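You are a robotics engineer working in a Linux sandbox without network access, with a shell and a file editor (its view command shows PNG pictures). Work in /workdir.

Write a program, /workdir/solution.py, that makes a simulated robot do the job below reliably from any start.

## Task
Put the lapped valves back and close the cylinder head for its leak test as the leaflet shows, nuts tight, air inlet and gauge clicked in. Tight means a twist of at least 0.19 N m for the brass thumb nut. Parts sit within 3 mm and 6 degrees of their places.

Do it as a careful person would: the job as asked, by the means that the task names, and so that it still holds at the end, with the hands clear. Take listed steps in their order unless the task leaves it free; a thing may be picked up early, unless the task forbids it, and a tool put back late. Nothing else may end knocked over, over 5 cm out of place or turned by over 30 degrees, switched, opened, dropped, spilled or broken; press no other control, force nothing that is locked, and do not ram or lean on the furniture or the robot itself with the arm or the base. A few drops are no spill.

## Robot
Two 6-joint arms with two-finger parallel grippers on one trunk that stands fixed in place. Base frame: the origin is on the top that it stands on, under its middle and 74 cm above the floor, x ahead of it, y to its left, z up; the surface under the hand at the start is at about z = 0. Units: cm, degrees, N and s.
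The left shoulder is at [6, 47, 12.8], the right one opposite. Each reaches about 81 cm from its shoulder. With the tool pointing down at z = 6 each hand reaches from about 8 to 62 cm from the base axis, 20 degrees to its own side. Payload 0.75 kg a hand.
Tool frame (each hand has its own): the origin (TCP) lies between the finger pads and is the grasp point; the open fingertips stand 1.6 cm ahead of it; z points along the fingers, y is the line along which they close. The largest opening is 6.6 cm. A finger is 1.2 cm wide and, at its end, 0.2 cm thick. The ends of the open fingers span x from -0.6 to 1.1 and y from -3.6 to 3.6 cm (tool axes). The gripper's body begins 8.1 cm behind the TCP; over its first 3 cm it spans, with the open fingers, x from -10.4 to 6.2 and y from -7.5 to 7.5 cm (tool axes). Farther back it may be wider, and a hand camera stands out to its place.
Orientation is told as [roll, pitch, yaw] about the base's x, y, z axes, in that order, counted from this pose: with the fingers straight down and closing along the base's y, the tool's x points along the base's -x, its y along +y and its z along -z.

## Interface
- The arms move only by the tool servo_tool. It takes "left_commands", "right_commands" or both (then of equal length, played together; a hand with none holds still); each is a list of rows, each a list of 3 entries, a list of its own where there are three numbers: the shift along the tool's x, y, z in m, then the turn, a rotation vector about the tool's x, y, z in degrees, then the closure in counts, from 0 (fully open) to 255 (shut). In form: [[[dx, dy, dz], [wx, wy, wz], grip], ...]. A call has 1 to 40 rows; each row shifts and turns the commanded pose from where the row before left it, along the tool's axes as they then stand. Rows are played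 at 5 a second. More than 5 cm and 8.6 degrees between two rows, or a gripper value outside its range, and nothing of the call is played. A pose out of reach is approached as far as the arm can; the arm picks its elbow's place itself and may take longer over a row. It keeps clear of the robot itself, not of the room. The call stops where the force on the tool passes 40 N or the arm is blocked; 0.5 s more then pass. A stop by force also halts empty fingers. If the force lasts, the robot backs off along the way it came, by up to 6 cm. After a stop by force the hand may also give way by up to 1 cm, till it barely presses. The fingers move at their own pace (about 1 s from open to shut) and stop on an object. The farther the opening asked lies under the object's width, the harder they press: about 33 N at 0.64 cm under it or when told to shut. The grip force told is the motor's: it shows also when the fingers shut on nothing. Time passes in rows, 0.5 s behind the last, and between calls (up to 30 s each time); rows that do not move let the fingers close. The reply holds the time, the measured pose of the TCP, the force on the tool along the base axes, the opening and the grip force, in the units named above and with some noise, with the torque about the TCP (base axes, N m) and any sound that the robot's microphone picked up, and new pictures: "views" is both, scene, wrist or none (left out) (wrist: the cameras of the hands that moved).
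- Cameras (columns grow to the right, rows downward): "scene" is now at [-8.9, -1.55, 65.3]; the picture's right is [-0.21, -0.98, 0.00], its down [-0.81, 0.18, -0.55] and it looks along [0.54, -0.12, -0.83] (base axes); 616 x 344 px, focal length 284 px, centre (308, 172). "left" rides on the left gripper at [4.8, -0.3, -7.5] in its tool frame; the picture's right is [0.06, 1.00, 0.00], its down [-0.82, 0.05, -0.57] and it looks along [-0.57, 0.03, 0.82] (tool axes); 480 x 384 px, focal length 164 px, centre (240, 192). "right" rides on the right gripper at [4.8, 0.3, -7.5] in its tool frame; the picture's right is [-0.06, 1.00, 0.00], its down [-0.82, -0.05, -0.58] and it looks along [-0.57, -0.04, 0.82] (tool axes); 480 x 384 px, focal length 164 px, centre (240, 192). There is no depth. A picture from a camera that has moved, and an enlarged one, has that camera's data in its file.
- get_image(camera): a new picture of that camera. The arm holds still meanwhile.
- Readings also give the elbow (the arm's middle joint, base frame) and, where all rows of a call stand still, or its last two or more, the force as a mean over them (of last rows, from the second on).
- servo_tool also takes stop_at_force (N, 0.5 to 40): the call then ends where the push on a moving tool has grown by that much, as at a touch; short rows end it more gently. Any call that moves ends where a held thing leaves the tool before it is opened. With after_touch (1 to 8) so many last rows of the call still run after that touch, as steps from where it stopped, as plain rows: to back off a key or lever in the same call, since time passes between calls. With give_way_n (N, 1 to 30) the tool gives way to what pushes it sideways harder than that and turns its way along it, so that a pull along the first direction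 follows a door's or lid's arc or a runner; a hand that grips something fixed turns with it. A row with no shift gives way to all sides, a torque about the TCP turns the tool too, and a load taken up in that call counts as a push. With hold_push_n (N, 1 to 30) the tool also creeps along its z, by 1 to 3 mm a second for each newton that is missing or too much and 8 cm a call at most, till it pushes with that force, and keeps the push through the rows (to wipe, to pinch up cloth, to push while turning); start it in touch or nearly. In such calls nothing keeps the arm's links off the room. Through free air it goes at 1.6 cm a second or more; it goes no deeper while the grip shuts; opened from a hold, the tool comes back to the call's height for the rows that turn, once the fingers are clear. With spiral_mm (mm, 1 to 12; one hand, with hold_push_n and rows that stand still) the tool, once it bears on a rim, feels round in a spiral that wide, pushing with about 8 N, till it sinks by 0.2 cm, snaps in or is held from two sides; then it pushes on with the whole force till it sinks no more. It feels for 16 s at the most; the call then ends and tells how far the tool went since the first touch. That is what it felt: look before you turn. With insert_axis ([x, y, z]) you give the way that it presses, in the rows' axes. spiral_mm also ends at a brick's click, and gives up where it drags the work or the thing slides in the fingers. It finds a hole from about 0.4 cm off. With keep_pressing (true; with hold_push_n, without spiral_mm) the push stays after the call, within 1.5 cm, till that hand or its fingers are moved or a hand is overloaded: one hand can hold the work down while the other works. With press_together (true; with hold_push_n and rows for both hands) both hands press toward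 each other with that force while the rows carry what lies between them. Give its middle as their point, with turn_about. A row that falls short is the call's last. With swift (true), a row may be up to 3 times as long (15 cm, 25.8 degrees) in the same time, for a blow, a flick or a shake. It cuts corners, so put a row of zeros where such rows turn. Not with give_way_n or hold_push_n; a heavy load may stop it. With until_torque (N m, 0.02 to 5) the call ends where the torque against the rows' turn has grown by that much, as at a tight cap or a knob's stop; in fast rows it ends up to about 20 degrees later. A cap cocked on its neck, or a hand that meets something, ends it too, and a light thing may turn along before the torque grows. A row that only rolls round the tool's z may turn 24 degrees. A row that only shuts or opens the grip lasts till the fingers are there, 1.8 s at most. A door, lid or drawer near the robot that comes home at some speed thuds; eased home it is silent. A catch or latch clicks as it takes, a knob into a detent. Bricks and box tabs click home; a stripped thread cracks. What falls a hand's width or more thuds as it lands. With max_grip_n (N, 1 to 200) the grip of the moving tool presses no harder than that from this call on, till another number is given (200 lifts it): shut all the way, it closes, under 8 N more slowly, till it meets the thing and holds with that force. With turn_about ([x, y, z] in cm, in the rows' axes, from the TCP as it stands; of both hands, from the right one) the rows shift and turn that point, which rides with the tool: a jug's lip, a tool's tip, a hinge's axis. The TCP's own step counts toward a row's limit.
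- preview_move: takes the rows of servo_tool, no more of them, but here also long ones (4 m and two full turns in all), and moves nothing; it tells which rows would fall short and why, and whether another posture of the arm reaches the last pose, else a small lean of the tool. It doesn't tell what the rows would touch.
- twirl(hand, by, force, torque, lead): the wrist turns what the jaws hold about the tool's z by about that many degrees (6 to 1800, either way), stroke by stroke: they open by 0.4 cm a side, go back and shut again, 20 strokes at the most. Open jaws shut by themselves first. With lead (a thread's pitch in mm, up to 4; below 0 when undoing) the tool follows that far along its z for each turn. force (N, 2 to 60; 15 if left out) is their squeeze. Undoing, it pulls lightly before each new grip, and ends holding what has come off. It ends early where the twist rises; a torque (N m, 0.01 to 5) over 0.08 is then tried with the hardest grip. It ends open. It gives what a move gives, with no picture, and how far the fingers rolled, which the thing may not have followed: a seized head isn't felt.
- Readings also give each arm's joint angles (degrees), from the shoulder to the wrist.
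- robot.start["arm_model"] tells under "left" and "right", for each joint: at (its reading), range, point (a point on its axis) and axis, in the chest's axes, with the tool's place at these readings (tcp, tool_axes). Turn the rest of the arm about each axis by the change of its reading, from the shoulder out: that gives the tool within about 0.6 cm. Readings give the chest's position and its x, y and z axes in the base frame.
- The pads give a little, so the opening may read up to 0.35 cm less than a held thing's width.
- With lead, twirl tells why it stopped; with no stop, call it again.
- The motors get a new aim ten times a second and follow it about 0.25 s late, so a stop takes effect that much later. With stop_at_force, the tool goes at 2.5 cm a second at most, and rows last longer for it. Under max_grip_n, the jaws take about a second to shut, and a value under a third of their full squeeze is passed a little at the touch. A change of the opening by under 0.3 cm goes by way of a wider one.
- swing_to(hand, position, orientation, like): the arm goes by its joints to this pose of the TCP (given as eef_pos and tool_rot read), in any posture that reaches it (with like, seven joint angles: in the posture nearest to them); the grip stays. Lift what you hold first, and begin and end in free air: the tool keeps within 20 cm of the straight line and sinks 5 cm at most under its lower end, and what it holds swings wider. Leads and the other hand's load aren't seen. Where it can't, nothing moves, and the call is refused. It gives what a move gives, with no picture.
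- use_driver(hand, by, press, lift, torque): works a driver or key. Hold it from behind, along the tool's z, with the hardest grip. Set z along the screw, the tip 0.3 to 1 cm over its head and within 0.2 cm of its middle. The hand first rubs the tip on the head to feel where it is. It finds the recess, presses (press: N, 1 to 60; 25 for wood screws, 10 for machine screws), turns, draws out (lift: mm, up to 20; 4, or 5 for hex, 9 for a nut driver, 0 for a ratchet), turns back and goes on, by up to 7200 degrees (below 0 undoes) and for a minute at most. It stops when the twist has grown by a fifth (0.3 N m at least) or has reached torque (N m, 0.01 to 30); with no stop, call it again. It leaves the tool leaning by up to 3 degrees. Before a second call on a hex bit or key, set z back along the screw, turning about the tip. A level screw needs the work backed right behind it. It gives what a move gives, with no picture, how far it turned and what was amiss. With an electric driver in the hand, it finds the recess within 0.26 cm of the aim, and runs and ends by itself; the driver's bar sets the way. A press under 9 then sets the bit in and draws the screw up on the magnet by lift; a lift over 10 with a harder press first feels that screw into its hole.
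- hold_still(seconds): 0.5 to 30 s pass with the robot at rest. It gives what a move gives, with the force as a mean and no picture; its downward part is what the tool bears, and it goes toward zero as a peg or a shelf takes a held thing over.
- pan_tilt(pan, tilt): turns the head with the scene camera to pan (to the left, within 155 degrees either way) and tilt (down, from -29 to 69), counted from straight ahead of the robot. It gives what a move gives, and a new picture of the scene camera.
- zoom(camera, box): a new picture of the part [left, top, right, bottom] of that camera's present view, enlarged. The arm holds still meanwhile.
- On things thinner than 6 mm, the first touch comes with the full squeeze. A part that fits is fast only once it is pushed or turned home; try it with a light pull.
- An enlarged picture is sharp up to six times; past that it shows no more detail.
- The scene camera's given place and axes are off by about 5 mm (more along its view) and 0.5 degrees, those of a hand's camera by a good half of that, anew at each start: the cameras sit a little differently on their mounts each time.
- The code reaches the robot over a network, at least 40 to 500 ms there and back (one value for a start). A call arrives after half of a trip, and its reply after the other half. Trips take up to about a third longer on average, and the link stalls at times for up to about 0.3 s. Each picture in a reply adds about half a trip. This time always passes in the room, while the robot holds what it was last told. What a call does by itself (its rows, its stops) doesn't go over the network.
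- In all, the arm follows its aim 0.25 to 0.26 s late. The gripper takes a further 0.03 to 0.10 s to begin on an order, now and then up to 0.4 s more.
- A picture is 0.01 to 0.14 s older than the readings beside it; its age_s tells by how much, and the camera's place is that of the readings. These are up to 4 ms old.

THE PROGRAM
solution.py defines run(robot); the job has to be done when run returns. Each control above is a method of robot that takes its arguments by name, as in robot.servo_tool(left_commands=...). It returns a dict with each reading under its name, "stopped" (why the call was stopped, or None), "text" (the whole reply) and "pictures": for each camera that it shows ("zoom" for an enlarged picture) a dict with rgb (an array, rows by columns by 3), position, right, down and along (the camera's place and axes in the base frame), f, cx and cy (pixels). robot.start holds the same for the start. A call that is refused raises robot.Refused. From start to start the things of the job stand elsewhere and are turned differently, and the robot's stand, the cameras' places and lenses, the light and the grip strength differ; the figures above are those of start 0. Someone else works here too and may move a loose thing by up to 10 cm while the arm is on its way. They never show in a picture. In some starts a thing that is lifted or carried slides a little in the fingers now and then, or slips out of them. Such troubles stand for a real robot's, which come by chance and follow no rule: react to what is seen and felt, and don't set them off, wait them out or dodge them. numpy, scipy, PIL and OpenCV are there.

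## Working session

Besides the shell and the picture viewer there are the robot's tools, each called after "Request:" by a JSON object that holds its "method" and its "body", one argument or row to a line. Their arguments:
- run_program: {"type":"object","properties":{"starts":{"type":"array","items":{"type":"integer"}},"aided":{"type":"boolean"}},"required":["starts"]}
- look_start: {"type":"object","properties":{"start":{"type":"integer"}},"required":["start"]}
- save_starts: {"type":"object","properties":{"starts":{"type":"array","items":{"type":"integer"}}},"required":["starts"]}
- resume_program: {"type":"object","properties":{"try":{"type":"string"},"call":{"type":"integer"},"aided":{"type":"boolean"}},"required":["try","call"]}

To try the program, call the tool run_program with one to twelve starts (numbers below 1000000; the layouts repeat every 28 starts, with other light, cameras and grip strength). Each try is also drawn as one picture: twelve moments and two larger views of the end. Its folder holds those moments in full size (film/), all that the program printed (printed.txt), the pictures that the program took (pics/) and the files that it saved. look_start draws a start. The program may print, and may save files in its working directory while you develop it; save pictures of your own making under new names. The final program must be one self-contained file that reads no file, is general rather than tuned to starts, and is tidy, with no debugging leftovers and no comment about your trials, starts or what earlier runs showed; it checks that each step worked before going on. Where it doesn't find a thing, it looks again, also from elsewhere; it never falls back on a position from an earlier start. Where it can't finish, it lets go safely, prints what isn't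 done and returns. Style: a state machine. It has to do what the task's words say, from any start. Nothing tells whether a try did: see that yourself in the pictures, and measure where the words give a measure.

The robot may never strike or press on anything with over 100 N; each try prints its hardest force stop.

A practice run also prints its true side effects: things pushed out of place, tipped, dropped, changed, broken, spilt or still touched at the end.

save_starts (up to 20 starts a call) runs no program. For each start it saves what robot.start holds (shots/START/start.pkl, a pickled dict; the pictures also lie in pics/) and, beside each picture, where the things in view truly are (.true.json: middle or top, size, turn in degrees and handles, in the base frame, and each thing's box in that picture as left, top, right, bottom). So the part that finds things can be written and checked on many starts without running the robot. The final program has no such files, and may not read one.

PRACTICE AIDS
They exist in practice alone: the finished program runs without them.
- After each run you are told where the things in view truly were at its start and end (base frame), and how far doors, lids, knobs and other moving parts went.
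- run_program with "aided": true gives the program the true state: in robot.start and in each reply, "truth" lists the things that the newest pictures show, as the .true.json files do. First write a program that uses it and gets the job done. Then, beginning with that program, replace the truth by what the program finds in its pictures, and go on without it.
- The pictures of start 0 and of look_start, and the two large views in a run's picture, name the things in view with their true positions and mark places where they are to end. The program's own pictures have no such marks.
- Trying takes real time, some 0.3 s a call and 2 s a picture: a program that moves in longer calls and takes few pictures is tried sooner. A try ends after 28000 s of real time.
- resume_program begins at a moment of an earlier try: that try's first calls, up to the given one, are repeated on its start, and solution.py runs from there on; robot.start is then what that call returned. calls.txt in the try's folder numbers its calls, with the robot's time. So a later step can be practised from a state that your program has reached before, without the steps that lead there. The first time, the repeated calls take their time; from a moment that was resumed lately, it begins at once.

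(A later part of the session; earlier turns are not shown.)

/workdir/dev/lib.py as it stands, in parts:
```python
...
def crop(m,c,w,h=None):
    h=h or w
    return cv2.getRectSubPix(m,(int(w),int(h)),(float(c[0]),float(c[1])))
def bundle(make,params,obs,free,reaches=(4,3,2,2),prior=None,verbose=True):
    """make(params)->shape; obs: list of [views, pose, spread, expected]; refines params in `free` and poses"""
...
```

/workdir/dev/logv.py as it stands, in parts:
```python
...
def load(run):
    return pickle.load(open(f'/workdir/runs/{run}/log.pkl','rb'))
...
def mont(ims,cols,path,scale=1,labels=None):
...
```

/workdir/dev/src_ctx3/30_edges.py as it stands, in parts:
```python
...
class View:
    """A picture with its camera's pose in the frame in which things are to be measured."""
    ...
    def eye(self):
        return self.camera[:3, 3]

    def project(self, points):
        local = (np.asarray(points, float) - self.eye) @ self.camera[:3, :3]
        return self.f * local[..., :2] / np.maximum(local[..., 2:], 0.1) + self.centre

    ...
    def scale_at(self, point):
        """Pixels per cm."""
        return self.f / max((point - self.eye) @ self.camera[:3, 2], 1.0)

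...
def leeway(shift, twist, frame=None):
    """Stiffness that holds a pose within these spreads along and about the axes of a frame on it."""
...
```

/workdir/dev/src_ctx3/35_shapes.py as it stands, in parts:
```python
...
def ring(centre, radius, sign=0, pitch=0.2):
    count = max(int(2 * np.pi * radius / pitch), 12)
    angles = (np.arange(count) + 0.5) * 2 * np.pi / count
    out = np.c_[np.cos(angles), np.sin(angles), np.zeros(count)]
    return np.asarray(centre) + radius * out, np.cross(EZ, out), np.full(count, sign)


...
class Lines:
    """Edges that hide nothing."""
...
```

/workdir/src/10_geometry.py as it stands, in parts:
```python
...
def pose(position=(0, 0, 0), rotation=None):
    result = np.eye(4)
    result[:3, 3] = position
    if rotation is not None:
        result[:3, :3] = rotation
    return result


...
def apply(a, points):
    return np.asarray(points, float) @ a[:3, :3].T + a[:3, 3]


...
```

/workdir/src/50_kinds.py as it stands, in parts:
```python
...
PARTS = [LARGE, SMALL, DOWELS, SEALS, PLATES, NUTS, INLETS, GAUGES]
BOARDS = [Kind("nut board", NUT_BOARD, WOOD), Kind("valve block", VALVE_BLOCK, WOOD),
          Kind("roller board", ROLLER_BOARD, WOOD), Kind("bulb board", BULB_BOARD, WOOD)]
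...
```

```bash
cd /workdir && cat src/90*.py
```

```text
# --------------------------------------------------------------------------------------------
# The job, as a state machine
# --------------------------------------------------------------------------------------------

SURVEY_ANGLES = [(-18, 54), (-34, 50), (0, 50)]
MOST_ROUNDS, MOST_TROUBLES = 45, 8
OFFSETS = [(0, 0), (0, 0), (0.1, 0), (-0.1, 0), (0, 0.1), (0, -0.1), (0.13, 0.13), (-0.13, -0.13), (0.13, -0.13), (-0.13, 0.13)]
STROKE_END, NUT_OPEN, NUT_SOFT, NUT_FINGERTIPS = 160, 3.0, 2.0, 2.3
SEATED_TWIST, TIGHT_TWIST, AIMED_TWIST = 0.15, 0.27, 0.34

State = enum.Enum("State", "SURVEY CALIBRATE CHOOSE SEARCH APPROACH GRASP CARRY SET_DOWN INSERT SCREW TIGHTEN "
                           "CLICK RELEASE VERIFY PRESS RECOVER FINISH END")


class Job:
    """Each state is a method that does one step, checks it, and returns the next state."""

    def __init__(self, robot):
        self.robot, self.bench, self.dice = robot, Bench(), np.random.default_rng(1)
        self.hands = [Hand(robot, "right"), Hand(robot, "left")]
        self.hand, self.todo = self.hands[0], list(SEATS)
        self.plan = self.load = self.target = self.release_height = None
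        self.rounds = self.troubles = self.misses = self.strokes = 0
        self.on_stud = False

    def run(self):
        state = State.SURVEY
        while state is not State.END:
            try:
                state = getattr(self, state.name.lower())()
            except (Interrupted, self.robot.Refused) as trouble:
                print(f"{state.name.lower()}: {trouble}")
                self.troubles += 1
                self.hand.wariness += 0.15 * ("out of reach" in str(trouble))
                giving_up = self.troubles > MOST_TROUBLES or self.bench.head is None
                state = State.END if state is State.FINISH else State.FINISH if giving_up else State.RECOVER
        print("Not done: " + ", ".join(seat.name for seat in self.todo) if self.todo else "All parts are fitted.")

    # ---- Helpers

    def go(self, q, without=None):
        self.hand.follow(route(self.hand, q, self.bench.obstacles(without), self.load))

    def park(self):
        self.hand.grip = 0
        if np.abs(self.hand.q - PARKED[self.hand.side]).max() > 5:
            self.go(PARKED[self.hand.side])

    def use(self, hand):
        if hand is not self.hand:
            self.park()
            self.hand = hand

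    def holding(self):
        return self.load is not None and self.hand.gap > 0.5 * self.plan.hold.width - 0.05

    def check_load(self):
        if not self.holding():
            raise Interrupted(f"the {self.load.kind.name} has left the fingers")

    def height(self):
        """How far the load's foot is above its place."""
        return apply(self.hand.tool, self.load.pose[:3, 3])[2] - self.target[2, 3]

    def tool_for(self, offset):
        """The tool pose that has the load this far off its place; a round one keeps its spin."""
        place, now = shifted(self.target, offset), self.hand.tool @ self.load.pose
        if self.load.kind.round:
            place = pose(place[:3, 3], turn_between(now[:3, 2], place[:3, 2]) @ now[:3, :3])
        return place @ self.load.into

    def lower_to(self, height, offset=(0, 0)):
        self.hand.line(self.tool_for([*offset, height]), 0.5, learn=False)

    def forget(self, thing):
        """The thing is not where it was taken to be: look round there next."""
        self.bench.loose.remove(thing)
        self.bench.mistakes.append((thing.kind, thing.middle))
        self.bench.suspect(thing.middle, 12, 2 if thing.merit > 0.45 else 0.3)
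        return State.SEARCH

    # ---- Finding out where things are

    def survey(self):
        for hand in self.hands:
            hand.follow(between(hand.q, PARKED[hand.side], 6))
        found = any(survey_scene(self.robot, self.bench, pan, tilt) for pan, tilt in SURVEY_ANGLES)
        return State.CALIBRATE if found else State.FINISH

    def calibrate(self):
        calibration, first = Calibration(self.hand, self.bench), self.hand is self.hands[0]
        if calibration.run() or calibration.run():
            return State.SEARCH if first else State.CHOOSE
        if first:
            return State.FINISH
        self.hands.remove(self.hand)
        return State.CHOOSE

    def search(self):
        self.use(self.hands[0])
        look_over(self.hand, self.bench, self.bench.most_doubtful(), self.dice)
        return State.CHOOSE

    def choose(self):
        """Pick the part for the next seat, the hand for it and the hold."""
        self.rounds += 1
        if not self.todo or self.rounds > MOST_ROUNDS:
            return State.FINISH
        if self.hands[0].white is None:
            return State.CALIBRATE
        seats = [seat for seat in self.todo if seat is self.todo[0] or seat.kind in VALVES]
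        options = [(thing, seat) for seat in seats for thing in self.bench.candidates(seat.kind)
                   if thing.merit > (0.36 if thing.near or self.rounds > 3 else 0.44)]
        plans = [direct_plan(self.hands, thing, seat, self.bench.head, self.bench.obstacles(thing), 2 * DETOUR)
                 for thing, seat in options]
        self.plan = cheapest(plans) or cheapest(plan_for(self.hands, thing, seat, self.bench) for thing, seat in options)
        if self.plan is None:
            for thing, _ in options:
                self.bench.suspect(thing.middle, 6, 3)
            return State.SEARCH
        self.use(self.plan.hand)
        return State.APPROACH if self.hand.white is not None else State.CALIBRATE

    # ---- Taking a part

    def approach(self):
        """Bring the open fingers round the part, looking at it twice on the way."""
        hand, bench, thing, hold = self.hand, self.bench, self.plan.thing, self.plan.hold
        hand.grip = 0
        self.go(hand.joints_for(backed(thing.pose @ hold.tool, LOOK_BACK)))
        view, seen = see_part(hand, bench, thing)
        if seen is None:
            return self.forget(thing)
        planned = take_cost(hand, thing, hold, bench.obstacles(thing))
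        as_expected = seen.kind is thing.kind and angle_between(seen.pose[:3, 2], thing.pose[:3, 2]) < 12
        bench.correct(thing, seen)
        if not as_expected or take_cost(hand, thing, hold, bench.obstacles(thing)) > planned + 2:
            return State.CHOOSE
        hand.grip = counts(open_gap(hold.width))
        hand.line(backed(thing.pose @ hold.tool, 2.0))
        if not see_part_again(hand, bench, thing, view):
            hand.line(backed(hand.tool, 3))
            return self.forget(thing)
        hand.line(thing.pose @ hold.tool, 1.2)
        return State.GRASP

    def grasp(self):
        hand, thing, hold = self.hand, self.plan.thing, self.plan.hold
        hand.set_gap(0)
        for seat in self.todo:
            if thing.kind in VALVES and seat.kind in VALVES and abs(hand.gap + 0.15 - seat.kind.grips[0][2]) < 0.12:
                self.plan.seat = seat if self.plan.seat in SEATS else self.plan.seat
                thing.kind, hold.width = seat.kind, seat.kind.grips[0][2]
        if not -min(0.42, 0.6 * hold.width) < hand.gap - hold.width < 0.15:
            hand.set_gap(open_gap(hold.width))
            hand.line(backed(hand.tool, 4))
            return self.forget(thing)
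        inside = inverse(hand.tool) @ thing.pose
        self.load = Thing(thing.kind, shifted(inside, -EY * apply(inside, hold.centre)[1]))
        self.bench.loose.remove(thing)
        self.misses = 0
        hand.line(lifted(hand.tool), 1.2, learn=False)
        self.check_load()
        see_load(hand, self.load, hold)
        return State.CARRY

    def carry(self):
        """Bring the part over its seat, and measure both."""
        hand, bench, load, plan = self.hand, self.bench, self.load, self.plan
        place = bench.head @ plan.seat.pose
        cost, spin, self.release_height = best_fitting(hand, plan.seat, load.into, plan.hold.width, bench.head,
                                                       bench.obstacles())
        if plan.seat in SEATS and (cost > BARRED + 4 or self.misses >= len(OFFSETS)):
            plan.seat = way_station(bench, hand, load, plan.hold.width)
            return State.CARRY
        tool = place @ flat(0, 0, 0, spin) @ load.into
        tool = shifted(tool, EZ * plan.seat.look)
        aside = 8 * tool[:3, 1] + 0.5 * EZ if plan.seat.kind is PLATES and plan.seat in SEATS else 0 * EZ
        aside = max((aside, aside * [-1, -1, 1]), key=lambda shift: min(joint_margin(hand.joints_for(shifted(tool, shift))), 12))
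        self.go(hand.joints_for(shifted(tool, aside)))
        self.check_load()
        see_load(hand, load, plan.hold)
        if plan.seat not in SEATS:
            self.target = place
            return State.SET_DOWN
        _, head = see_head(hand, bench, Thing(load.kind, hand.tool @ load.pose))
        self.target = head @ bench.place_of(plan.seat)
        if aside.any():
            hand.line(tool)
        return State.INSERT

    def set_down(self):
        """Put the part on the bench, to take it again with a better hold."""
        hand, load = self.hand, self.load
        self.lower_to(-0.15)
        hand.set_gap(open_gap(self.plan.hold.width))
        self.bench.loose.append(Thing(load.kind, shifted(hand.tool @ load.pose, -EZ * self.height()), 0.9, True))
        self.load = None
        hand.line(backed(hand.tool, 4), 1.5)
        return State.CHOOSE

    # ---- Fitting it

    def insert(self):
        """Line the part up and feel whether it goes in; if not, lift it and try a little to one side."""
        hand, load, seat = self.hand, self.load, self.plan.seat
        foot, offset = load.pose[:3, 3], OFFSETS[self.misses]
        hand.line(self.tool_for([*offset, seat.hover]), 1.2)
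        hand.trim(foot, self.target[:3, 3] + [*offset, seat.entry], 0.09 if load.kind in VALVES else 0.045)
        self.check_load()
        for push in (self.height() - seat.entry + 0.6, 0.4):
            hand.sink(foot, push)
            if self.height() < seat.entry - (0.22 if load.kind is NUTS else 0.35):
                return {NUTS: State.SCREW, INLETS: State.CLICK, GAUGES: State.CLICK}.get(load.kind, State.RELEASE)
        return self.miss()

    def miss(self):
        self.misses += 1
        self.hand.line(self.tool_for([0, 0, self.plan.seat.look]), 1.0, learn=False)
        return State.CARRY

    def screw(self):
        """Run the nut down in strokes of the wrist, with a grip so soft that it slips at the seat."""
        hand = self.hand
        if not self.on_stud:
            self.on_stud, self.load, self.strokes = True, None, 0
            hand.roll(min(STROKE_END - hand.q[5], 200), 0)
        while self.strokes < 10:
            self.regrip_nut()
            self.strokes += 1
            try:
                hand.roll(STROKE_END - hand.command[5], NUT_SOFT, until_torque=SEATED_TWIST)
            except Interrupted as stop:
                if "torque" not in str(stop):
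                    raise
                return State.TIGHTEN
            if hand.gap < NUT_SOFT + 0.1:
                self.on_stud = False
                return State.RELEASE
            if hand.twist > SEATED_TWIST + 0.05:
                return State.TIGHTEN
        return State.TIGHTEN

    def regrip_nut(self):
        """Let the nut go, wind the wrist back and centre it over the stud."""
        hand = self.hand
        hand.roll(-STROKE_END - hand.command[5], NUT_OPEN)
        centred = pose(self.target[:3, 3] + EZ * (NUT_FINGERTIPS + FINGER_END),
                       turn_between(hand.tool[:3, 2], -EZ) @ hand.tool[:3, :3])
        error = difference(hand.tool, centred)
        if np.linalg.norm(error[:2]) > 0.13 or abs(error[2]) > 0.2 or np.linalg.norm(error[3:]) > 1.5:
            hand.line(centred)

    def tighten(self):
        """Turn on in small steps with the hardest grip till the twist is enough."""
        hand, twists = self.hand, []
        if hand.q[5] > STROKE_END - 35:
            self.regrip_nut()
        for _ in range(10):
            hand.roll(4, 0)
            twists.append(hand.twist)
            if len(twists) > 1 and np.mean(twists[-2:]) > AIMED_TWIST:
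                break
        twists += [self.robot.hold_still(seconds=0.5)[hand.side + "_torque"][2] for _ in range(3)]
        if np.mean(twists[-5:]) > TIGHT_TWIST:
            self.on_stud = False
            return State.RELEASE
        self.strokes, self.rounds = min(self.strokes, 8), self.rounds + 10
        return State.SCREW if self.rounds < MOST_ROUNDS else State.FINISH

    def click(self):
        """Push the part home till its catch is heard."""
        self.hand.heard = ""
        for height in (0.2, -0.3, -0.6, -0.9, -1.2):
            self.lower_to(height)
            if "snap" in self.hand.heard or "click" in self.hand.heard:
                return State.RELEASE
        return self.miss()

    def release(self):
        hand = self.hand
        if self.load is not None and self.load.kind not in (INLETS, GAUGES):
            self.lower_to(self.release_height - 0.15 * (self.load.kind is PLATES))
        hand.set_gap(min(self.plan.hold.width + 0.7, FULL_GAP))
        self.load, self.misses = None, 0
        hand.line(shifted(backed(hand.tool, 2.5), EZ * 1.5), 1.5, learn=False)
        return State.VERIFY

    def verify(self):
        """Look whether the part sits in its place."""
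        hand, bench, seat = self.hand, self.bench, self.plan.seat
        place = bench.place_of(seat)
        placed, share = see_fitted(hand, bench, seat.kind, place, seat.entry + 0.4)
        if share < 0.2:
            bench.suspect(bench.head[:3, 3], 18, 2)
            return State.CHOOSE
        if placed[2, 3] - place[2, 3] > 0.3 and self.misses < 2:
            return State.PRESS
        bench.fitted.append(Thing(seat.kind, place if seat.kind.round else flat(*placed[:2, 3], place[2, 3], heading(placed[:, 0]))))
        bench.name_valves()
        self.todo.remove(seat)
        self.rounds = self.troubles = 0
        print(f"Fitted: {seat.name}")
        return State.CHOOSE

    def press(self):
        """Push a part that has stuck on its way down."""
        self.misses += 1
        return State.VERIFY

    # ---- Trouble, and the end

    def recover(self):
        """Get clear after a move that was stopped, and go on from what the hand then holds."""
        hand = self.hand
        hand.note(self.robot.hold_still(seconds=0.5), False)
        if self.on_stud:
            return State.SCREW
        if self.holding():
            self.misses += 1
            hand.line(shifted(hand.tool, 1.5 * EZ), learn=False)
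            return State.CARRY
        if self.load is not None:
            self.bench.suspect(hand.tool[:3, 3], 11, 3)
            self.load = None
        hand.set_gap(open_gap(max(hand.gap, 0)))
        hand.line(lifted(hand.tool), learn=False)
        return State.CHOOSE

    def finish(self):
        """Lay down whatever is still held, and take the hands clear."""
        if self.holding():
            self.plan.seat = way_station(self.bench, self.hand, self.load, self.plan.hold.width)
            self.carry()
            self.set_down()
        if self.bench.head is not None:
            self.load = None
            self.hand.set_gap(open_gap(max(self.hand.gap, 0)))
            self.park()
        return State.END


def run(robot):
    Job(robot).run()
```

```bash
cd /workdir && ls runs | tail -12 && ls runs/029_start65 | head -20 && cut -c1-170 runs/029_start65/printed.txt | grep -v "roll 320\|^CHOOSE\|^GRASP\|^CARRY\|^INSERT\|^RELEASE\|^VERIFY" | head -230
```

```text
027_start49
027_start50
027_start51
027_start52
027_start53
027_start54
027_start55
028_start0
029_start56
029_start58
029_start65
029_start75
calls.txt
d000_seen.jpg
d001_seen.jpg
d002_look.jpg
d003_look2.jpg
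d004_held.jpg
d005_held.jpg
d006_site.jpg
d007_fitted.jpg
d008_look.jpg
d009_look2.jpg
d010_held.jpg
d011_held.jpg
d012_site.jpg
d013_fitted.jpg
d014_look.jpg
d015_look2.jpg
d016_held.jpg
d017_held.jpg
d018_site.jpg
SURVEY t=0 c=0 real=0
   seen seal [41.46 6.79 1.44] t0 0.83 | gauge [41.09 -5.99 2.50] t0 0.82 | plate [45.05 -34.85 1.40] t0 0.78 | dowel [45.09 -15.35 1.00] t0 0.68 | air inlet [17.47 -39.8
CALIBRATE t=4 c=16 real=38
   cal right 3 8 rms 0.42 [-0.56 -0.36 0.27 2.04 -1.12 1.66 0.12 -0.03 0.19 -0.06 -0.06 0.00 -0.33 -0.15 -0.11 0.00 -0.34 -0.50 -0.03] [153. 153. 149.]
SEARCH t=68 c=35 real=80
   seen dowel [45.13 -15.35 1.00] t0 0.64 | gauge [41.09 -6.00 2.50] t0 0.43 | small valve [53.39 -12.59 0.66] t83 0.40 leaf 53.5 d1
   plan large valve [5.89 -16.71 0.75] -> large valve right lean 68 z6.7 depth 0.55 cost 2.0
APPROACH t=73 c=37 real=92
   look large valve d [0.22 0.17 0.00] z 0.75 tilt 82 merit 0.54 d2
   look2 True [-0.01 0.01 0.02] 0.63 d3
   at [-0.19 0.03 0.05] [0.10 0.60 5.50]
   held [-0.01 0.00 0.02] [0.06 -0.13 0.13] 0.82 gap 2.35 d4
   held [0.00 -0.00 -0.01] [-0.00 0.08 -0.00] 0.78 gap 2.35 d5
   site [-0.01 -0.01 0.01 0.03 0.01 0.08] 0.84 n101 d6
   trim [0.13 0.07 4.96] tilt 0.5 F [1.50 0.20 4.80] 
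   sunk [-0.04 0.07 3.40] tilt 1.7 F [2.00 0.10 4.10] 
   down 2.1 [0.06 0.02 2.07] tilt 0.2 F [2.00 -1.00 3.80] 
   fitted [0.01 -0.01 -0.01 0.08 0.14 0.00] 0.78 d7
Fitted: large valve
   plan small valve [9.78 -2.74 0.66] -> small valve right lean 68 z6.7 depth 0.30 cost 2.2
APPROACH t=108 c=54 real=123
   look small valve d [0.30 -0.09 0.03] z 0.69 tilt 83 merit 0.53 d8
   look2 True [-0.01 0.01 0.01] 0.58 d9
   at [-0.07 -0.08 0.01] [0.30 0.20 4.40]
   held [0.03 0.00 0.03] [0.23 -0.16 0.55] 0.72 gap 1.96 d10
   held [0.00 0.00 -0.01] [0.02 0.07 0.06] 0.78 gap 1.96 d11
   site [0.01 0.00 0.02 0.05 0.10 -0.08] 0.82 n77 d12
   trim [0.13 0.05 4.61] tilt 0.1 F [-3.30 -2.00 2.90] 
   sunk [-0.02 -0.04 3.41] tilt 1.8 F [-3.90 -2.90 2.50] 
   down 2.4 [0.00 0.10 2.42] tilt 0.3 F [1.70 -0.30 3.50] 
   fitted [-0.00 -0.00 -0.01 0.09 0.16 0.00] 0.78 d13
Fitted: small valve
   plan dowel [45.13 -15.35 1.00] -> dowel 1 right lean 15 z1.6 depth 0.45 cost 0.9
APPROACH t=146 c=75 real=162
   look dowel d [0.06 0.01 -0.14] z 0.86 tilt 0 merit 0.46 d14
   look2 True [0.00 0.03 0.15] 0.66 d15
   at [0.07 -0.12 -0.03] [16.90 17.10 -2.50]
   held [-0.06 0.01 0.00] [0.22 -0.21 0.06] 0.52 gap 1.11 d16
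   held [-0.00 0.01 -0.01] [0.13 0.20 0.04] 0.40 gap 1.11 d17
   site [0.01 -0.01 0.01 0.01 -0.00 0.01] 0.67 n95 d18
   trim [-0.02 0.02 3.93] tilt 0.4 F [1.10 1.90 3.40] 
   sunk [-0.02 0.02 2.75] tilt 1.6 F [0.10 -0.10 3.90] 
   down 1.2 [0.02 0.05 1.40] tilt 0.4 F [9.00 13.00 1.00] 
   fitted [0.05 0.04 -0.01 -0.33 -0.20 -0.00] 0.53 d19
Fitted: dowel 1
   plan dowel [11.90 6.50 1.00] -> dowel 2 right lean 15 z1.6 depth 0.45 cost 1.0
APPROACH t=171 c=92 real=190
   look dowel d [-0.01 -0.02 -0.64] z 0.36 tilt 0 merit 0.95 d20
   look2 True [0.01 0.01 0.21] 0.58 d21
   at [0.08 -0.04 0.18] [0.60 2.10 4.40]
   held [-0.07 0.00 -0.02] [0.36 1.17 0.10] 0.60 gap 1.09 d22
   held [-0.01 -0.01 -0.01] [-0.33 0.41 -0.08] 0.43 gap 1.09 d23
   site [0.01 0.01 -0.02 0.04 0.06 0.02] 0.76 n405 d24
   trim [0.04 0.03 3.42] tilt 0.1 F [-1.70 -1.80 -1.50] 
   sunk [-0.00 -0.02 3.03] tilt 0.5 F [-1.30 -1.10 2.90] 
   sunk [0.02 0.02 2.84] tilt 0.9 F [-7.90 -9.40 1.70] 
   down 1.2 [0.10 0.12 1.31] tilt 0.2 F [11.10 15.90 1.90] 
   fitted [0.03 0.00 -0.02 -0.03 -0.11 -0.00] 0.52 d25
Fitted: dowel 2
   plan seal [41.46 6.79 1.44] -> seal right lean 15 z0.1 depth 0.10 cost 2.8
APPROACH t=203 c=120 real=223
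   look seal d [0.21 -0.04 -0.13] z 1.31 tilt 0 merit 0.91 d26
   look2 True [0.01 -0.00 0.01] 0.93 d27
   at [0.01 -0.14 0.09] [1.60 1.80 3.90]
   held [0.08 -0.01 0.04] [0.20 -0.11 -0.66] 0.89 gap 1.40 d28
   held [0.00 0.00 0.02] [-0.02 0.04 -0.27] 0.83 gap 1.40 d29
   site [-0.03 -0.01 -0.01 0.17 -0.08 0.02] 0.71 n106 d30
   trim [0.01 -0.01 3.37] tilt 0.3 F [-2.60 -3.30 -1.50] 
   sunk [0.00 -0.02 2.19] tilt 1.6 F [-3.20 -2.90 0.60] 
   down 1.2 [-0.02 -0.00 1.52] tilt 0.6 F [8.20 10.10 0.30] 
   fitted [-0.03 0.03 0.02 0.39 0.05 -0.33] 0.89 d31
Fitted: seal
   plan plate [45.05 -34.85 1.40] -> plate right lean 0 z2.2 depth 0.65 cost 0.0
APPROACH t=227 c=139 real=248
   look plate d [0.04 0.08 0.01] z 1.40 tilt 0 merit 0.86 d32
   look2 True [0.01 0.00 -0.00] 0.89 d33
   at [-0.04 -0.04 0.07] [1.60 0.20 4.40]
   held [-0.07 0.01 0.00] [0.00 -0.51 0.18] 0.87 gap 2.20 d34
   held [-0.01 -0.00 0.02] [-0.18 0.25 -0.04] 0.76 gap 2.20 d35
   site [0.03 0.01 -0.01 0.01 -0.01 0.04] 0.63 n267 d36
   trim [0.01 0.02 2.65] tilt 0.4 F [0.20 0.20 1.50] 
   sunk [0.06 0.04 1.48] tilt 1.7 F [0.60 0.60 1.20] 
   down -0.1 [0.06 0.02 -0.05] tilt 0.0 F [8.20 11.00 0.00] 
   fitted [0.04 -0.07 -0.07 -0.17 0.22 0.15] 0.83 d37
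Fitted: plate
   plan thumb nut [24.88 -51.79 2.20] -> thumb nut 1 right lean 0 z2.6 depth 0.55 cost 0.0
APPROACH t=250 c=157 real=278
   look thumb nut d [0.02 0.27 -0.10] z 2.10 tilt 0 merit 0.58 d38
   look2 True [0.00 0.01 0.04] 0.50 d39
   at [-0.05 -0.14 -0.04] [2.20 -0.90 5.00]
   held [-0.06 0.00 -0.00] [1.07 0.17 0.00] 0.50 gap 2.24 d40
   held [0.00 0.00 -0.01] [0.07 -0.04 -0.00] 0.46 gap 2.24 d41
   site [-0.01 -0.01 -0.03 0.14 0.16 0.11] 0.65 n218 d42
   trim [0.08 0.19 1.12] tilt 0.5 F [3.20 4.80 2.70] 
   sunk [0.09 0.15 0.77] tilt 0.5 F [-1.30 -0.20 2.20] 
SCREW t=278 c=180 real=311
   roll 136 q5 159.5 tip [-0.03 0.01 2.54] tw 0.04 gap 2.24 26N [-3.50 -5.10 1.50] 
   roll 318 q5 159.7 tip [0.04 0.17 2.52] tw -0.01 gap 2.31 16N [4.50 8.60 0.30] 
   roll 319 q5 160.1 tip [0.01 0.05 2.18] tw 0.00 gap 2.29 17N [0.00 -0.30 3.70] 
   roll 318 q5 159.5 tip [-0.01 0.03 2.59] tw 0.04 gap 2.32 16N [1.70 2.90 -1.20] 
   roll 319 q5 159.8 tip [0.00 0.05 2.15] tw 0.07 gap 2.24 17N [-1.60 -1.60 1.70] 
   roll 319 q5 42.4 tip [-0.04 0.08 2.43] tw -0.12 gap 2.27 23N [-1.10 -2.80 -0.40] STOP
TIGHTEN t=341 c=200 real=371
   roll 4 q5 43.7 tip [-0.03 0.07 2.42] tw 0.28 gap 2.26 26N [1.20 -0.90 0.70] 
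   roll 4 q5 47.8 tip [-0.04 0.08 2.42] tw 0.29 gap 2.27 26N [-1.30 -3.60 0.30] 
   roll 4 q5 52.1 tip [-0.06 0.08 2.42] tw 0.23 gap 2.27 26N [-1.10 -3.10 0.40] 
   roll 4 q5 56.5 tip [-0.07 0.09 2.42] tw 0.21 gap 2.27 26N [-1.80 -2.40 -0.30] 
   roll 4 q5 61.4 tip [-0.12 0.10 2.45] tw 0.04 gap 2.26 25N [-1.00 -1.50 0.30] 
   roll 4 q5 64.7 tip [-0.14 0.11 2.45] tw 0.13 gap 2.23 26N [-0.60 -0.50 1.20] 
   roll 4 q5 67.8 tip [-0.14 0.11 2.45] tw 0.24 gap 2.23 25N [-1.10 -3.50 0.30] 
   roll 4 q5 71.6 tip [-0.15 0.12 2.45] tw 0.34 gap 2.23 25N [-0.30 -2.20 0.30] 
   roll 4 q5 76.1 tip [-0.20 0.15 2.41] tw 0.28 gap 2.25 26N [1.00 1.50 -0.10] 
   roll 4 q5 80.2 tip [-0.26 0.20 2.44] tw 0.23 gap 2.25 26N [0.30 1.80 0.30] 
SCREW t=351 c=213 real=400
TIGHTEN t=360 c=215 real=408
   roll 4 q5 -107.3 tip [-0.23 0.17 2.41] tw 0.36 gap 2.27 26N [1.00 -0.60 0.30] 
   roll 4 q5 -103.4 tip [-0.26 0.19 2.43] tw 0.39 gap 2.25 26N [-3.00 -3.80 0.70] 
   fitted [-0.04 0.03 -0.02 0.04 -0.06 0.00] 0.56 d43
Fitted: thumb nut 1
   plan thumb nut [27.56 -33.60 2.40] -> thumb nut 2 right lean 0 z2.6 depth 0.55 cost 0.0
APPROACH t=368 c=223 real=423
   look thumb nut d [0.04 0.13 -0.08] z 2.32 tilt 0 merit 0.48 d44
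   look2 True [0.04 0.02 0.02] 0.56 d45
   at [-0.02 -0.05 0.03] [0.80 0.70 4.60]
   held [-0.07 -0.00 0.02] [-0.57 -0.14 -0.00] 0.52 gap 2.26 d46
   held [-0.01 0.00 0.01] [0.09 0.18 0.00] 0.45 gap 2.26 d47
   site [0.05 -0.01 -0.02 0.14 -0.01 -0.06] 0.65 n378 d48
   trim [-0.04 0.02 1.10] tilt 0.2 F [3.50 4.10 -2.90] 
   sunk [0.02 0.12 0.66] tilt 0.6 F [-5.80 -8.40 0.70] 
SCREW t=393 c=245 real=446
   roll 137 q5 159.5 tip [-0.01 0.13 2.52] tw 0.03 gap 2.26 26N [-1.70 -3.00 0.30] 
   roll 319 q5 159.0 tip [-0.01 0.12 2.06] tw -0.02 gap 2.29 16N [4.30 5.60 -0.60] 
TIGHTEN t=455 c=261 real=500
   roll 4 q5 -9.2 tip [-0.05 0.08 2.15] tw 0.32 gap 2.24 25N [2.80 3.30 2.20] 
   roll 4 q5 -5.7 tip [-0.04 0.09 2.15] tw 0.35 gap 2.24 25N [2.60 3.20 1.80] 
   roll 4 q5 -1.9 tip [-0.02 0.11 2.15] tw 0.38 gap 2.27 26N [1.40 0.10 0.60] 
   fitted [0.01 0.02 -0.02 0.07 -0.07 0.00] 0.41 d49
Fitted: thumb nut 2
   plan thumb nut [11.94 -31.95 1.60] -> thumb nut 3 right lean 0 z2.6 depth 0.55 cost 0.0
APPROACH t=463 c=270 real=518
   look thumb nut d [0.14 0.18 -0.06] z 1.54 tilt 0 merit 0.62 d50
   look2 True [0.00 0.00 0.01] 0.54 d51
   at [-0.05 0.25 -0.15] [1.00 2.10 3.80]
   held [-0.11 -0.00 -0.00] [-0.10 -0.17 -0.00] 0.55 gap 2.24 d52
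   held [-0.02 0.00 0.04] [0.05 0.05 0.00] 0.53 gap 2.24 d53
   site [-0.00 -0.04 0.01 0.04 0.08 0.07] 0.60 n258 d54
   trim [-0.06 -0.10 1.37] tilt 0.4 F [2.50 2.60 -3.00] 
   sunk [-0.12 -0.02 1.00] tilt 0.8 F [-1.50 -3.10 11.00] 
   sunk [-0.11 0.01 0.98] tilt 1.0 F [-6.20 -12.10 11.60] 
   held [-0.01 0.00 -0.00] [0.40 0.10 0.00] 0.49 gap 2.24 d55
   site [0.01 -0.03 0.04 0.03 0.08 0.05] 0.61 n318 d56
   trim [0.01 0.04 1.32] tilt 0.2 F [3.80 7.70 -2.70] 
   sunk [-0.01 0.01 0.86] tilt 0.7 F [0.00 -0.10 6.00] 
SCREW t=500 c=305 real=555
   roll 115 q5 159.6 tip [0.00 0.12 2.45] tw 0.02 gap 2.25 26N [0.30 0.20 0.00] 
   roll 318 q5 158.4 tip [0.00 0.05 2.22] tw 0.04 gap 2.28 16N [3.60 7.10 0.30] 
   roll 319 q5 157.9 tip [0.01 -0.03 2.31] tw 0.07 gap 2.30 16N [-0.20 -0.50 1.90] 
TIGHTEN t=562 c=322 real=615
   roll 4 q5 122.8 tip [-0.09 0.31 2.19] tw 0.33 gap 2.22 25N [0.10 0.70 0.70] 
   roll 4 q5 126.4 tip [-0.11 0.37 2.19] tw 0.34 gap 2.22 25N [-0.40 0.00 1.00] 
   roll 4 q5 131.5 tip [-0.10 0.50 2.16] tw 0.14 gap 2.21 25N [1.10 3.40 -0.20] 
   roll 4 q5 135.0 tip [-0.09 0.57 2.17] tw 0.25 gap 2.21 23N [1.30 0.70 1.00] 
   roll 4 q5 138.7 tip [-0.08 0.65 2.17] tw 0.29 gap 2.17 24N [0.00 1.10 -1.10] 
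   roll 4 q5 142.7 tip [-0.03 0.72 2.18] tw 0.29 gap 2.14 23N [4.60 9.20 -0.40] 
   roll 4 q5 147.3 tip [0.02 0.82 2.19] tw 0.24 gap 2.11 22N [2.80 3.80 -2.60] 
   roll 4 q5 149.4 tip [0.04 0.84 2.20] tw 0.49 gap 2.10 22N [2.60 5.30 -1.60] 
   fitted [-0.01 -0.03 -0.00 -0.52 0.02 -0.00] 0.52 d57
Fitted: thumb nut 3
   plan thumb nut [50.33 -43.25 1.60] -> thumb nut 4 right lean 0 z2.6 depth 0.55 cost 0.6
APPROACH t=577 c=336 real=646
   look thumb nut d [-0.06 0.04 0.01] z 1.61 tilt 0 merit 0.60 d58
   look2 True [-0.01 0.00 -0.01] 0.57 d59
   at [-0.63 0.66 0.41] [2.40 0.90 4.70]
   held [-0.00 0.03 0.00] [-0.89 0.08 -0.01] 0.57 gap 2.24 d60
   held [-0.00 -0.01 0.01] [-0.14 -0.06 -0.00] 0.53 gap 2.24 d61
   site [-0.02 -0.01 -0.01 -0.03 -0.04 -0.04] 0.64 n305 d62
   trim [-0.01 -0.01 2.22] tilt 1.9 F [-4.40 -5.80 -3.50] 
   sunk [0.02 0.04 0.73] tilt 0.5 F [-0.40 0.70 -2.70] 
SCREW t=607 c=359 real=672
   roll 157 q5 159.4 tip [0.16 0.44 3.04] tw 0.09 gap 2.24 26N [4.10 5.30 -5.90] 
   roll 321 q5 157.2 tip [0.02 0.06 2.40] tw 0.00 gap 2.28 15N [9.80 11.10 0.40] 
   roll 319 q5 157.0 tip [-0.02 -0.08 2.41] tw 0.06 gap 2.27 17N [-2.00 -1.80 0.20] 
TIGHTEN t=678 c=378 real=739
   roll 4 q5 -127.1 tip [-0.17 0.11 2.19] tw 0.30 gap 2.29 26N [0.30 -1.50 -0.10] 
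   roll 4 q5 -123.1 tip [-0.19 0.12 2.19] tw 0.29 gap 2.30 25N [2.30 1.60 0.90] 
   roll 4 q5 -118.6 tip [-0.21 0.15 2.19] tw 0.22 gap 2.29 25N [-0.40 0.40 1.10] 
   roll 4 q5 -114.4 tip [-0.25 0.17 2.19] tw 0.17 gap 2.26 26N [0.80 1.00 -0.40] 
   roll 4 q5 -110.4 tip [-0.29 0.20 2.19] tw 0.16 gap 2.25 24N [-1.10 0.40 -0.70] 
   roll 4 q5 -106.9 tip [-0.31 0.26 2.19] tw 0.28 gap 2.24 25N [-0.30 0.40 -0.50] 
   roll 4 q5 -103.7 tip [-0.34 0.31 2.19] tw 0.40 gap 2.24 24N [0.40 2.30 -0.70] 
   roll 4 q5 -99.9 tip [-0.38 0.32 2.17] tw 0.44 gap 2.24 25N [0.80 2.10 -0.10] 
   fitted [-0.04 0.03 -0.02 -0.02 0.20 0.00] 0.71 d63
Fitted: thumb nut 4
   plan air inlet [17.61 -39.64 2.15] -> air inlet right lean 8 z2.4 depth 0.70 cost 0.9
APPROACH t=692 c=392 real=770
   look air inlet d [-0.07 -0.10 -0.07] z 2.08 tilt 0 merit 0.74 d64
   look2 True [0.00 -0.00 -0.00] 0.71 d65
   at [0.01 0.29 -0.03] [1.50 -0.20 5.10]
   held [-0.07 0.01 -0.01] [0.56 -0.22 0.07] 0.47 gap 1.26 d66
   held [0.01 -0.01 0.00] [-0.01 0.28 -0.00] 0.46 gap 1.26 d67
   site [0.01 0.00 -0.01 0.07 -0.09 0.07] 0.68 n258 d68
   trim [0.01 0.03 1.15] tilt 0.5 F [-2.40 -2.00 1.30] 
   sunk [0.05 0.10 0.58] tilt 1.1 F [-2.80 -3.00 0.90] 
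CLICK t=711 c=406 real=789
   down 0.2 [0.02 0.06 -0.07] tilt 0.1 F [12.30 15.40 4.60]  snap
   fitted [-0.01 -0.01 -0.00 0.05 -0.04 -0.00] 0.66 d69
Fitted: air inlet
   plan gauge [41.09 -6.00 2.50] -> gauge right lean 0 z4.0 depth 0.80 cost 0.7
APPROACH t=714 c=410 real=794
   look gauge d [0.03 -0.02 0.04] z 2.54 tilt 0 merit 0.83 d70
   look2 False [0.00 0.00 0.00] 0.05 d71
SEARCH t=720 c=415 real=800
   seen gauge [43.13 -8.46 2.09] t93 0.44 leaf 53.5 d72
   plan gauge [43.13 -8.46 2.09] -> gauge right lean 75 z4.0 depth 0.80 cost 4.5
APPROACH t=724 c=417 real=805
   look gauge d [0.02 -0.02 0.03] z 2.11 tilt 90 merit 0.39 d73
   look2 True [0.00 0.00 0.01] 0.69 d74
   at [0.23 -0.13 0.18] [1.60 0.30 4.10]
   held [-0.06 0.00 0.04] [0.03 -0.08 0.12] 0.72 gap 4.05 d75
   text: ['right hand out of reach, approached as far as the arm can: row 8 (row 8: the arm is stretched; short by 0.4 cm and 0.0 degrees)', "right joints allow a turn ab
carry: out of reach
RECOVER t=740 c=426 real=819
   held [0.00 0.00 -0.00] [0.02 0.11 0.07] 0.76 gap 4.05 d76
   site [0.03 0.03 0.01 -0.07 -0.08 0.03] 0.67 n300 d77
   trim [0.00 -0.12 3.14] tilt 2.2 F [-1.60 -2.60 -1.00] 
   sunk [0.01 0.11 0.90] tilt 1.3 F [-1.50 -11.60 0.70] 
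   sunk [0.00 0.09 0.53] tilt 2.0 F [-1.30 -5.70 2.70] 
CLICK t=758 c=441 real=840
   down 0.2 [0.01 0.03 0.52] tilt 0.8 F [0.50 15.00 -4.70] 
   down -0.3 [0.01 0.06 0.16] tilt 1.3 F [0.00 1.90 4.60] 
```

```bash
cd /workdir && cat dev/dm.py && python3 dev/dm.py 029_start65 14,15,20,21,70,71 3 0.9 && ls runs/029_start58/pics | head -5; ls runs/029_start58/pics | wc -l; du -sh runs/029_start58
```

```text
import sys,glob
sys.path.insert(0,'/workdir/dev')
from logv import *
run=glob.glob('/workdir/runs/'+sys.argv[1]+'*')[0]
fs=sorted(glob.glob(run+'/d[0-9]*.jpg'))
sel=sys.argv[2] if len(sys.argv)>2 else ':'
if ':' in sel: fs=eval('fs[%s]'%sel)
else: fs=[fs[int(k)] for k in sel.split(',')]
cols=int(sys.argv[3]) if len(sys.argv)>3 else 4
sc=float(sys.argv[4]) if len(sys.argv)>4 else 0.8
mont([Image.open(f) for f in fs],cols,'/workdir/v/a.png',sc,[f.split('/')[-1] for f in fs])
print(len(fs),Image.open(fs[0]).size)
6 (480, 384)
000_left.json
000_left.png
000_right.json
000_right.png
000_scene.json
128
24M	runs/029_start58
```

View /workdir/v/a.png

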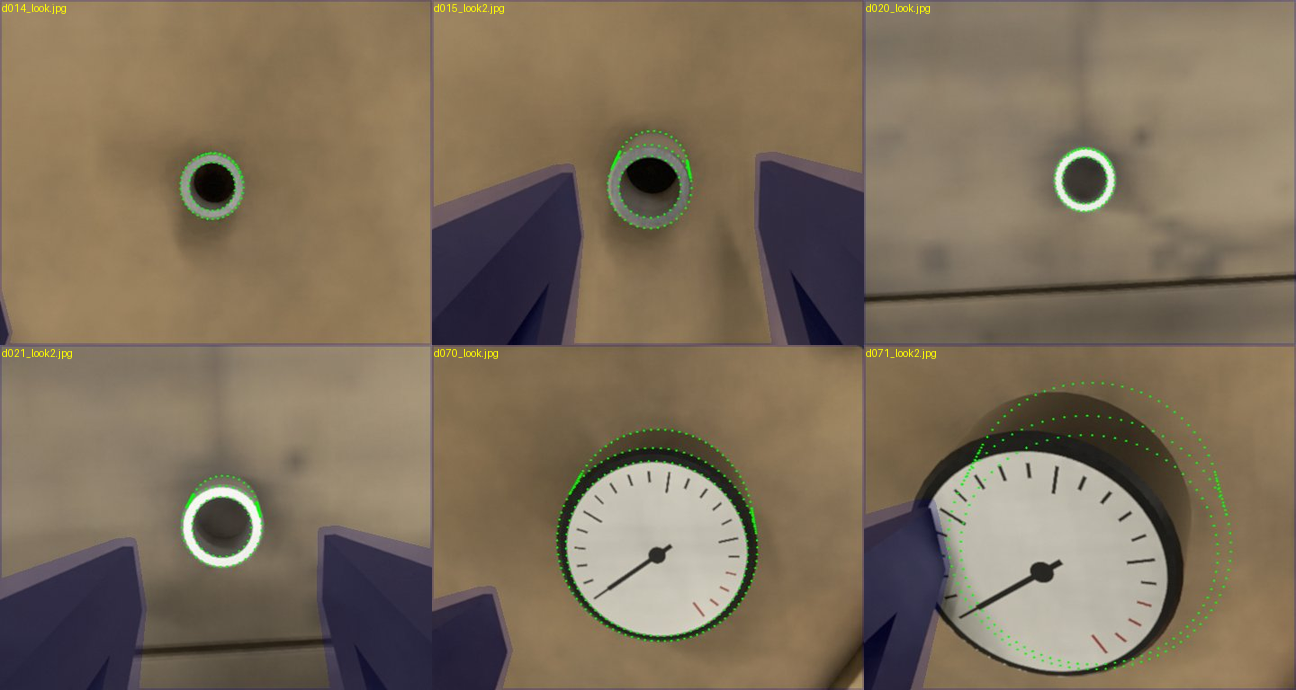

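```bash
cd /workdir; cat dev/lib.py | head -60; cat dev/truth.py; cat dev/n1.py; grep -h -A2 "look dowel" runs/029*/printed.txt | cut -c1-120 | grep -v "^--"
```

```text
import glob,sys
sys.path.insert(0,'/workdir/dev')
from logv import *
from truth import truth
import json,time
np.set_printoptions(precision=2,suppress=True,linewidth=170)
for _f in sorted(glob.glob('/workdir/src/*.py')): exec(compile(open(_f).read(),_f,'exec'))
def draw(view,items,scale=1,gamma=0.8):
    m=(255*(view.rgb/255.)**gamma).astype(np.uint8)
    m[view.hidden>0]=(m[view.hidden>0]*0.7+np.array([0,0,50])).astype(np.uint8)
    m=cv2.resize(m,None,fx=scale,fy=scale,interpolation=cv2.INTER_CUBIC)
    cols=[(0,255,0),(255,0,255),(0,255,255),(255,255,0),(255,0,0)]
    for k,(shape,T) in enumerate(items):
        for u in outline(shape,T,view)[1]:
            cv2.circle(m,tuple(int(v) for v in np.rint(((u+.5)*scale-.5)*16)),12,cols[k%5],-1,cv2.LINE_AA,4)
    return m
def crop(m,c,w,h=None):
    h=h or w
    return cv2.getRectSubPix(m,(int(w),int(h)),(float(c[0]),float(c[1])))
def bundle(make,params,obs,free,reaches=(4,3,2,2),prior=None,verbose=True):
    """make(params)->shape; obs: list of [views, pose, spread, expected]; refines params in `free` and poses"""
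    params=dict(params); p0=dict(params)
    for reach in reaches:
        shape=make(params); n=len(free)
        H=np.diag([1/(prior or {}).get(k,0.2)**2 for k in free]); b=H@np.array([p0[k]-params[k] for k in free])
        alts=[make({**params,k:params[k]+1e-3}) for k in free]; sh=[]
        for o in obs:
            views,T,spread,exp=o
            T,share=fit(shape,T,views,spread,(reach,reach),exp); o[1]=T; sh.append(share)
            A=np.zeros((n+6,n+6)); g=np.zeros(n+6)
            for v in views:
                pts,pix,nor,sg=outline(shape,T,v)
                if len(pts)==0: continue
                off,w,J=edge_terms(shape,T,v,reach)
                eye=apply(inverse(T),v.eye)
                cols=[]
                for a in alts:
                    ap=a.edges(eye)[0]; D=((ap[None]-pts[:,None])**2).sum(-1); idx=D.argmin(1)
                    cols.append(((v.project(apply(T,ap[idx]))-pix)*nor).sum(1)/1e-3*(D.min(1)<(4e-3)**2))
                Jp=np.stack(cols,1)
                w=w/(1+(off/(0.4*reach))**2)**2; JJ=np.hstack([Jp,J])
                A+=JJ.T@(w[:,None]*JJ); g+=JJ.T@(w*off)
            K=spread; A[n:,n:]+=K; g[n:]+=K@difference(T,exp)
            Ci=np.linalg.inv(A[n:,n:]); H+=A[:n,:n]-A[:n,n:]@Ci@A[n:,:n]; b+=g[:n]-A[:n,n:]@Ci@g[n:]
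        d=np.linalg.solve(H,b)
        for k,x in zip(free,d): params[k]+=x
        if verbose: print('reach',reach,'share %.3f'%np.mean(sh),'max step %.3f'%np.abs(d).max())
    return params,dict(zip(free,np.sqrt(np.diag(np.linalg.inv(H)))))

class _R: pass
def hand_for(run,side='right',errors=None):
    r=_R(); r.start=load(run)[0]; H=Hand(r,side)
    if errors is not None: H.errors[:]=errors
    return H
E0=np.r_[-0.87,-0.34,-0.37,1.71,-1.59,-3.55,-0.07,0.48,-0.36,0.1,0.07,0.16,0.23,-0.22,0.3,0.16,-1.0,0,0]
def wview(H,p): return View(p,H.tool_at(H.picture_joints(p))@H.mount())
def along(p,axis): return pose(p,turn_between(EZ,axis))
import json,pickle,glob
def truth(s):
    out={}
    for c in ('scene','right','left'):
        for x in json.load(open(f'/workdir/shots/{s}/pics/000_{c}.true.json'))['things']:
            out[(x['name'],tuple(x.get('centre',x.get('top',[]))))]=x
    return list(out.values())
# offline survey on saved tiles
from lib import *
from m15 import KINDS
from multiprocessing import Pool
def tiles_of(s): return pickle.load(open(sorted(glob.glob('/workdir/runs/02[567]_start%d/tiles.pkl'%s))[-1],'rb'))
def alltruth(s):
    d={}
    for x in tiles_of(s)[2]+truth(s%28):
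        if not any(y['name']==x['name'] and np.linalg.norm(np.subtract(x['centre'],y['centre']))<0.5 for y in d.values()): d[x['name'],tuple(x['centre'])]=x
    return list(d.values())
class Fake:
    def __init__(s,k): s.lens,s.out,_=tiles_of(k); s.i=0
    def pan_tilt(s,**k): return {'pictures':{'scene':s.lens}}
    def zoom(s,**k): s.i+=1; return {'pictures':{'zoom':s.out[(s.i-1)%len(s.out)]}}
def work(s):
    cv2.setNumThreads(1)
    b=Bench(); t0=time.time(); ok=survey_scene(Fake(s),b,0,0); dt=time.time()-t0; H=b.head
    off=np.r_[H[:2,3]-[28.3,round((H[1,3]+15.2)/5)*5-15.2],0]
    out='%d %.0fs head y %.0f leaf %.1f boards %d'%(s,dt,H[1,3],b.leaflets[1].min(),len(b.boards))
    f=[t for k in PARTS for t in b.candidates(k)]
    for x in alltruth(s):
        if KINDS.get(x['name']) not in PARTS: continue
        d=[np.linalg.norm((t.middle-off-x['centre'])[:2]) for t in f]+[9]; k=int(np.argmin(d))
        if d[k]<1.8:
            t=f.pop(k)
            if t.kind is not KINDS[x['name']] or abs(t.tilt-x['tilt'])>15 or t.merit<0.45 or abs(t.middle[2]-x['centre'][2])>0.6: out+='\n   ODD %s %s tilt %d as %s tilt %d z %.1f %.2f'%(x['name'],x['centre'],x['tilt'],t.kind.name,t.tilt,t.middle[2],t.merit)
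        else: out+=' | MISS %s %s %.1f'%(x['name'].split()[-1],x['centre'][:2],b.doubt.ravel()[np.argmin(np.linalg.norm(b.spots.reshape(-1,3)-x['centre'],axis=1))])
    for t in f:
        if t.merit>0.42: out+='\n   FALSE %s %s tilt %d %.2f'%(t.kind.name,t.middle-off,t.tilt,t.merit)
    pickle.dump((H,b.leaflets,[(t.kind.name,t.pose,t.merit) for t in b.boards+b.loose],b.doubt),open('/tmp/bench%d.pkl'%s,'wb'))
    return out
if __name__=='__main__':
    for o in Pool(2).imap(work,[int(a) for a in sys.argv[1:]] or range(28,56)): print(o,flush=True)
   look dowel d [0.12 0.19 -0.96] z 0.04 tilt 0 merit 0.52 d14
CHOOSE t=142 c=79 real=161
   plan dowel [31.61 -24.53 1.00] -> dowel 1 right lean 15 z1.6 depth 0.45 cost 1.2
   look dowel d [0.08 -0.00 -0.79] z 0.21 tilt 0 merit 0.47 d15
   look2 True [0.03 -0.06 0.18] 0.55 d16
GRASP t=168 c=85 real=186
   look dowel d [-0.02 0.03 0.37] z 0.41 tilt 0 merit 0.48 d21
   look2 True [-0.00 -0.02 0.20] 0.46 d22
GRASP t=199 c=106 real=221
   look dowel d [0.32 0.06 -0.63] z 0.37 tilt 0 merit 0.79 d14
   look2 True [-0.03 0.07 0.24] 0.59 d15
GRASP t=160 c=82 real=177
   look dowel d [0.06 0.01 -0.14] z 0.86 tilt 0 merit 0.46 d14
   look2 True [0.00 0.03 0.15] 0.66 d15
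GRASP t=158 c=80 real=171
   look dowel d [-0.01 -0.02 -0.64] z 0.36 tilt 0 merit 0.95 d20
   look2 True [0.01 0.01 0.21] 0.58 d21
GRASP t=180 c=97 real=196
   look dowel d [0.03 0.04 -0.72] z 0.28 tilt 0 merit 0.45 d14
   look2 True [-0.00 0.00 0.25] 0.51 d15
GRASP t=176 c=82 real=191
   look dowel d [0.04 -0.15 -0.72] z 0.28 tilt 0 merit 0.92 d20
   look2 True [0.05 0.05 0.12] 0.70 d21
GRASP t=204 c=103 real=223
```

```bash
cd /workdir && cat > dev/rec.py <<'E'
from lib import *
def views_of(run):
    out=[]
    for r in pickle.load(open(glob.glob('/workdir/runs/'+run+'*/rec.pkl')[0],'rb')):
        v=View({'rgb':cv2.imdecode(r['png'],1),'f':r['f'],'cx':r['centre'][0]+.5,'cy':r['centre'][1]+.5},r['camera'],cv2.imdecode(r['hid'],0))
        r['view']=v; out.append(r)
    return out
KIND={k.name:k for k in PARTS+BOARDS}
E
cat > dev/p1.py <<'E'
from rec import *
ims=[]
for run in ['029_start56','029_start58','029_start65','029_start75']:
    R=[r for r in views_of(run) if r['kind']=='dowel']
    for r in R:
        if r['tag'] in('look','look2') and r['pose'] is not None:
            v=r['view']; T=r['pose'].copy()
            # slide along the ray to z=0
            top=apply(T,[0,0,2]); ray=top-v.eye; top=v.eye+ray*(2-v.eye[2])/ray[2]; T=pose(top-[0,0,2])
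            res=[]
            for r0,sg in((0.58,0),(0.43,1)):
                P,sd=bundle(lambda p:Lines([ring([0,0,2],p['r'],sg,0.05)]) if 0 else Lines([tuple(np.array(c) for c in (lambda q:(q[0]*[p['r']/r0,p['r']/r0,1],q[1],q[2]))(ring([0,0,2],r0,sg,0.05)))]),{'r':r0},[[[v],T,leeway((1,1,.001),.001),T]],['r'],verbose=False)
                res.append(P['r'])
            print(run,r['tag'],r['n'],np.round(res,3),'px/cm %.0f'%v.scale_at(top))
            c=v.project(top); ims.append(cv2.resize(crop(v.rgb,c,2.2*v.scale_at(top)),(260,260),interpolation=cv2.INTER_CUBIC))
mont([Image.fromarray(m) for m in ims],5,'/workdir/v/a.png',1)
E
cd dev && python3 p1.py
```

```text
029_start56 look 14 [0.56 0.43] px/cm 59
029_start56 look 15 [0.56 0.43] px/cm 58
029_start56 look2 16 [0.56 0.44] px/cm 81
029_start56 look 21 [0.58 0.43] px/cm 60
029_start56 look2 22 [0.58 0.43] px/cm 78
029_start58 look 14 [0.57 0.42] px/cm 59
029_start58 look2 15 [0.57 0.43] px/cm 81
029_start65 look 14 [0.58 0.43] px/cm 59
029_start65 look2 15 [0.58 0.43] px/cm 78
029_start65 look 20 [0.57 0.42] px/cm 58
029_start65 look2 21 [0.56 0.43] px/cm 78
029_start75 look 14 [0.56 0.43] px/cm 64
029_start75 look2 15 [0.58 0.43] px/cm 93
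029_start75 look 20 [0.57 0.43] px/cm 55
029_start75 look2 21 [0.56 0.43] px/cm 82
```

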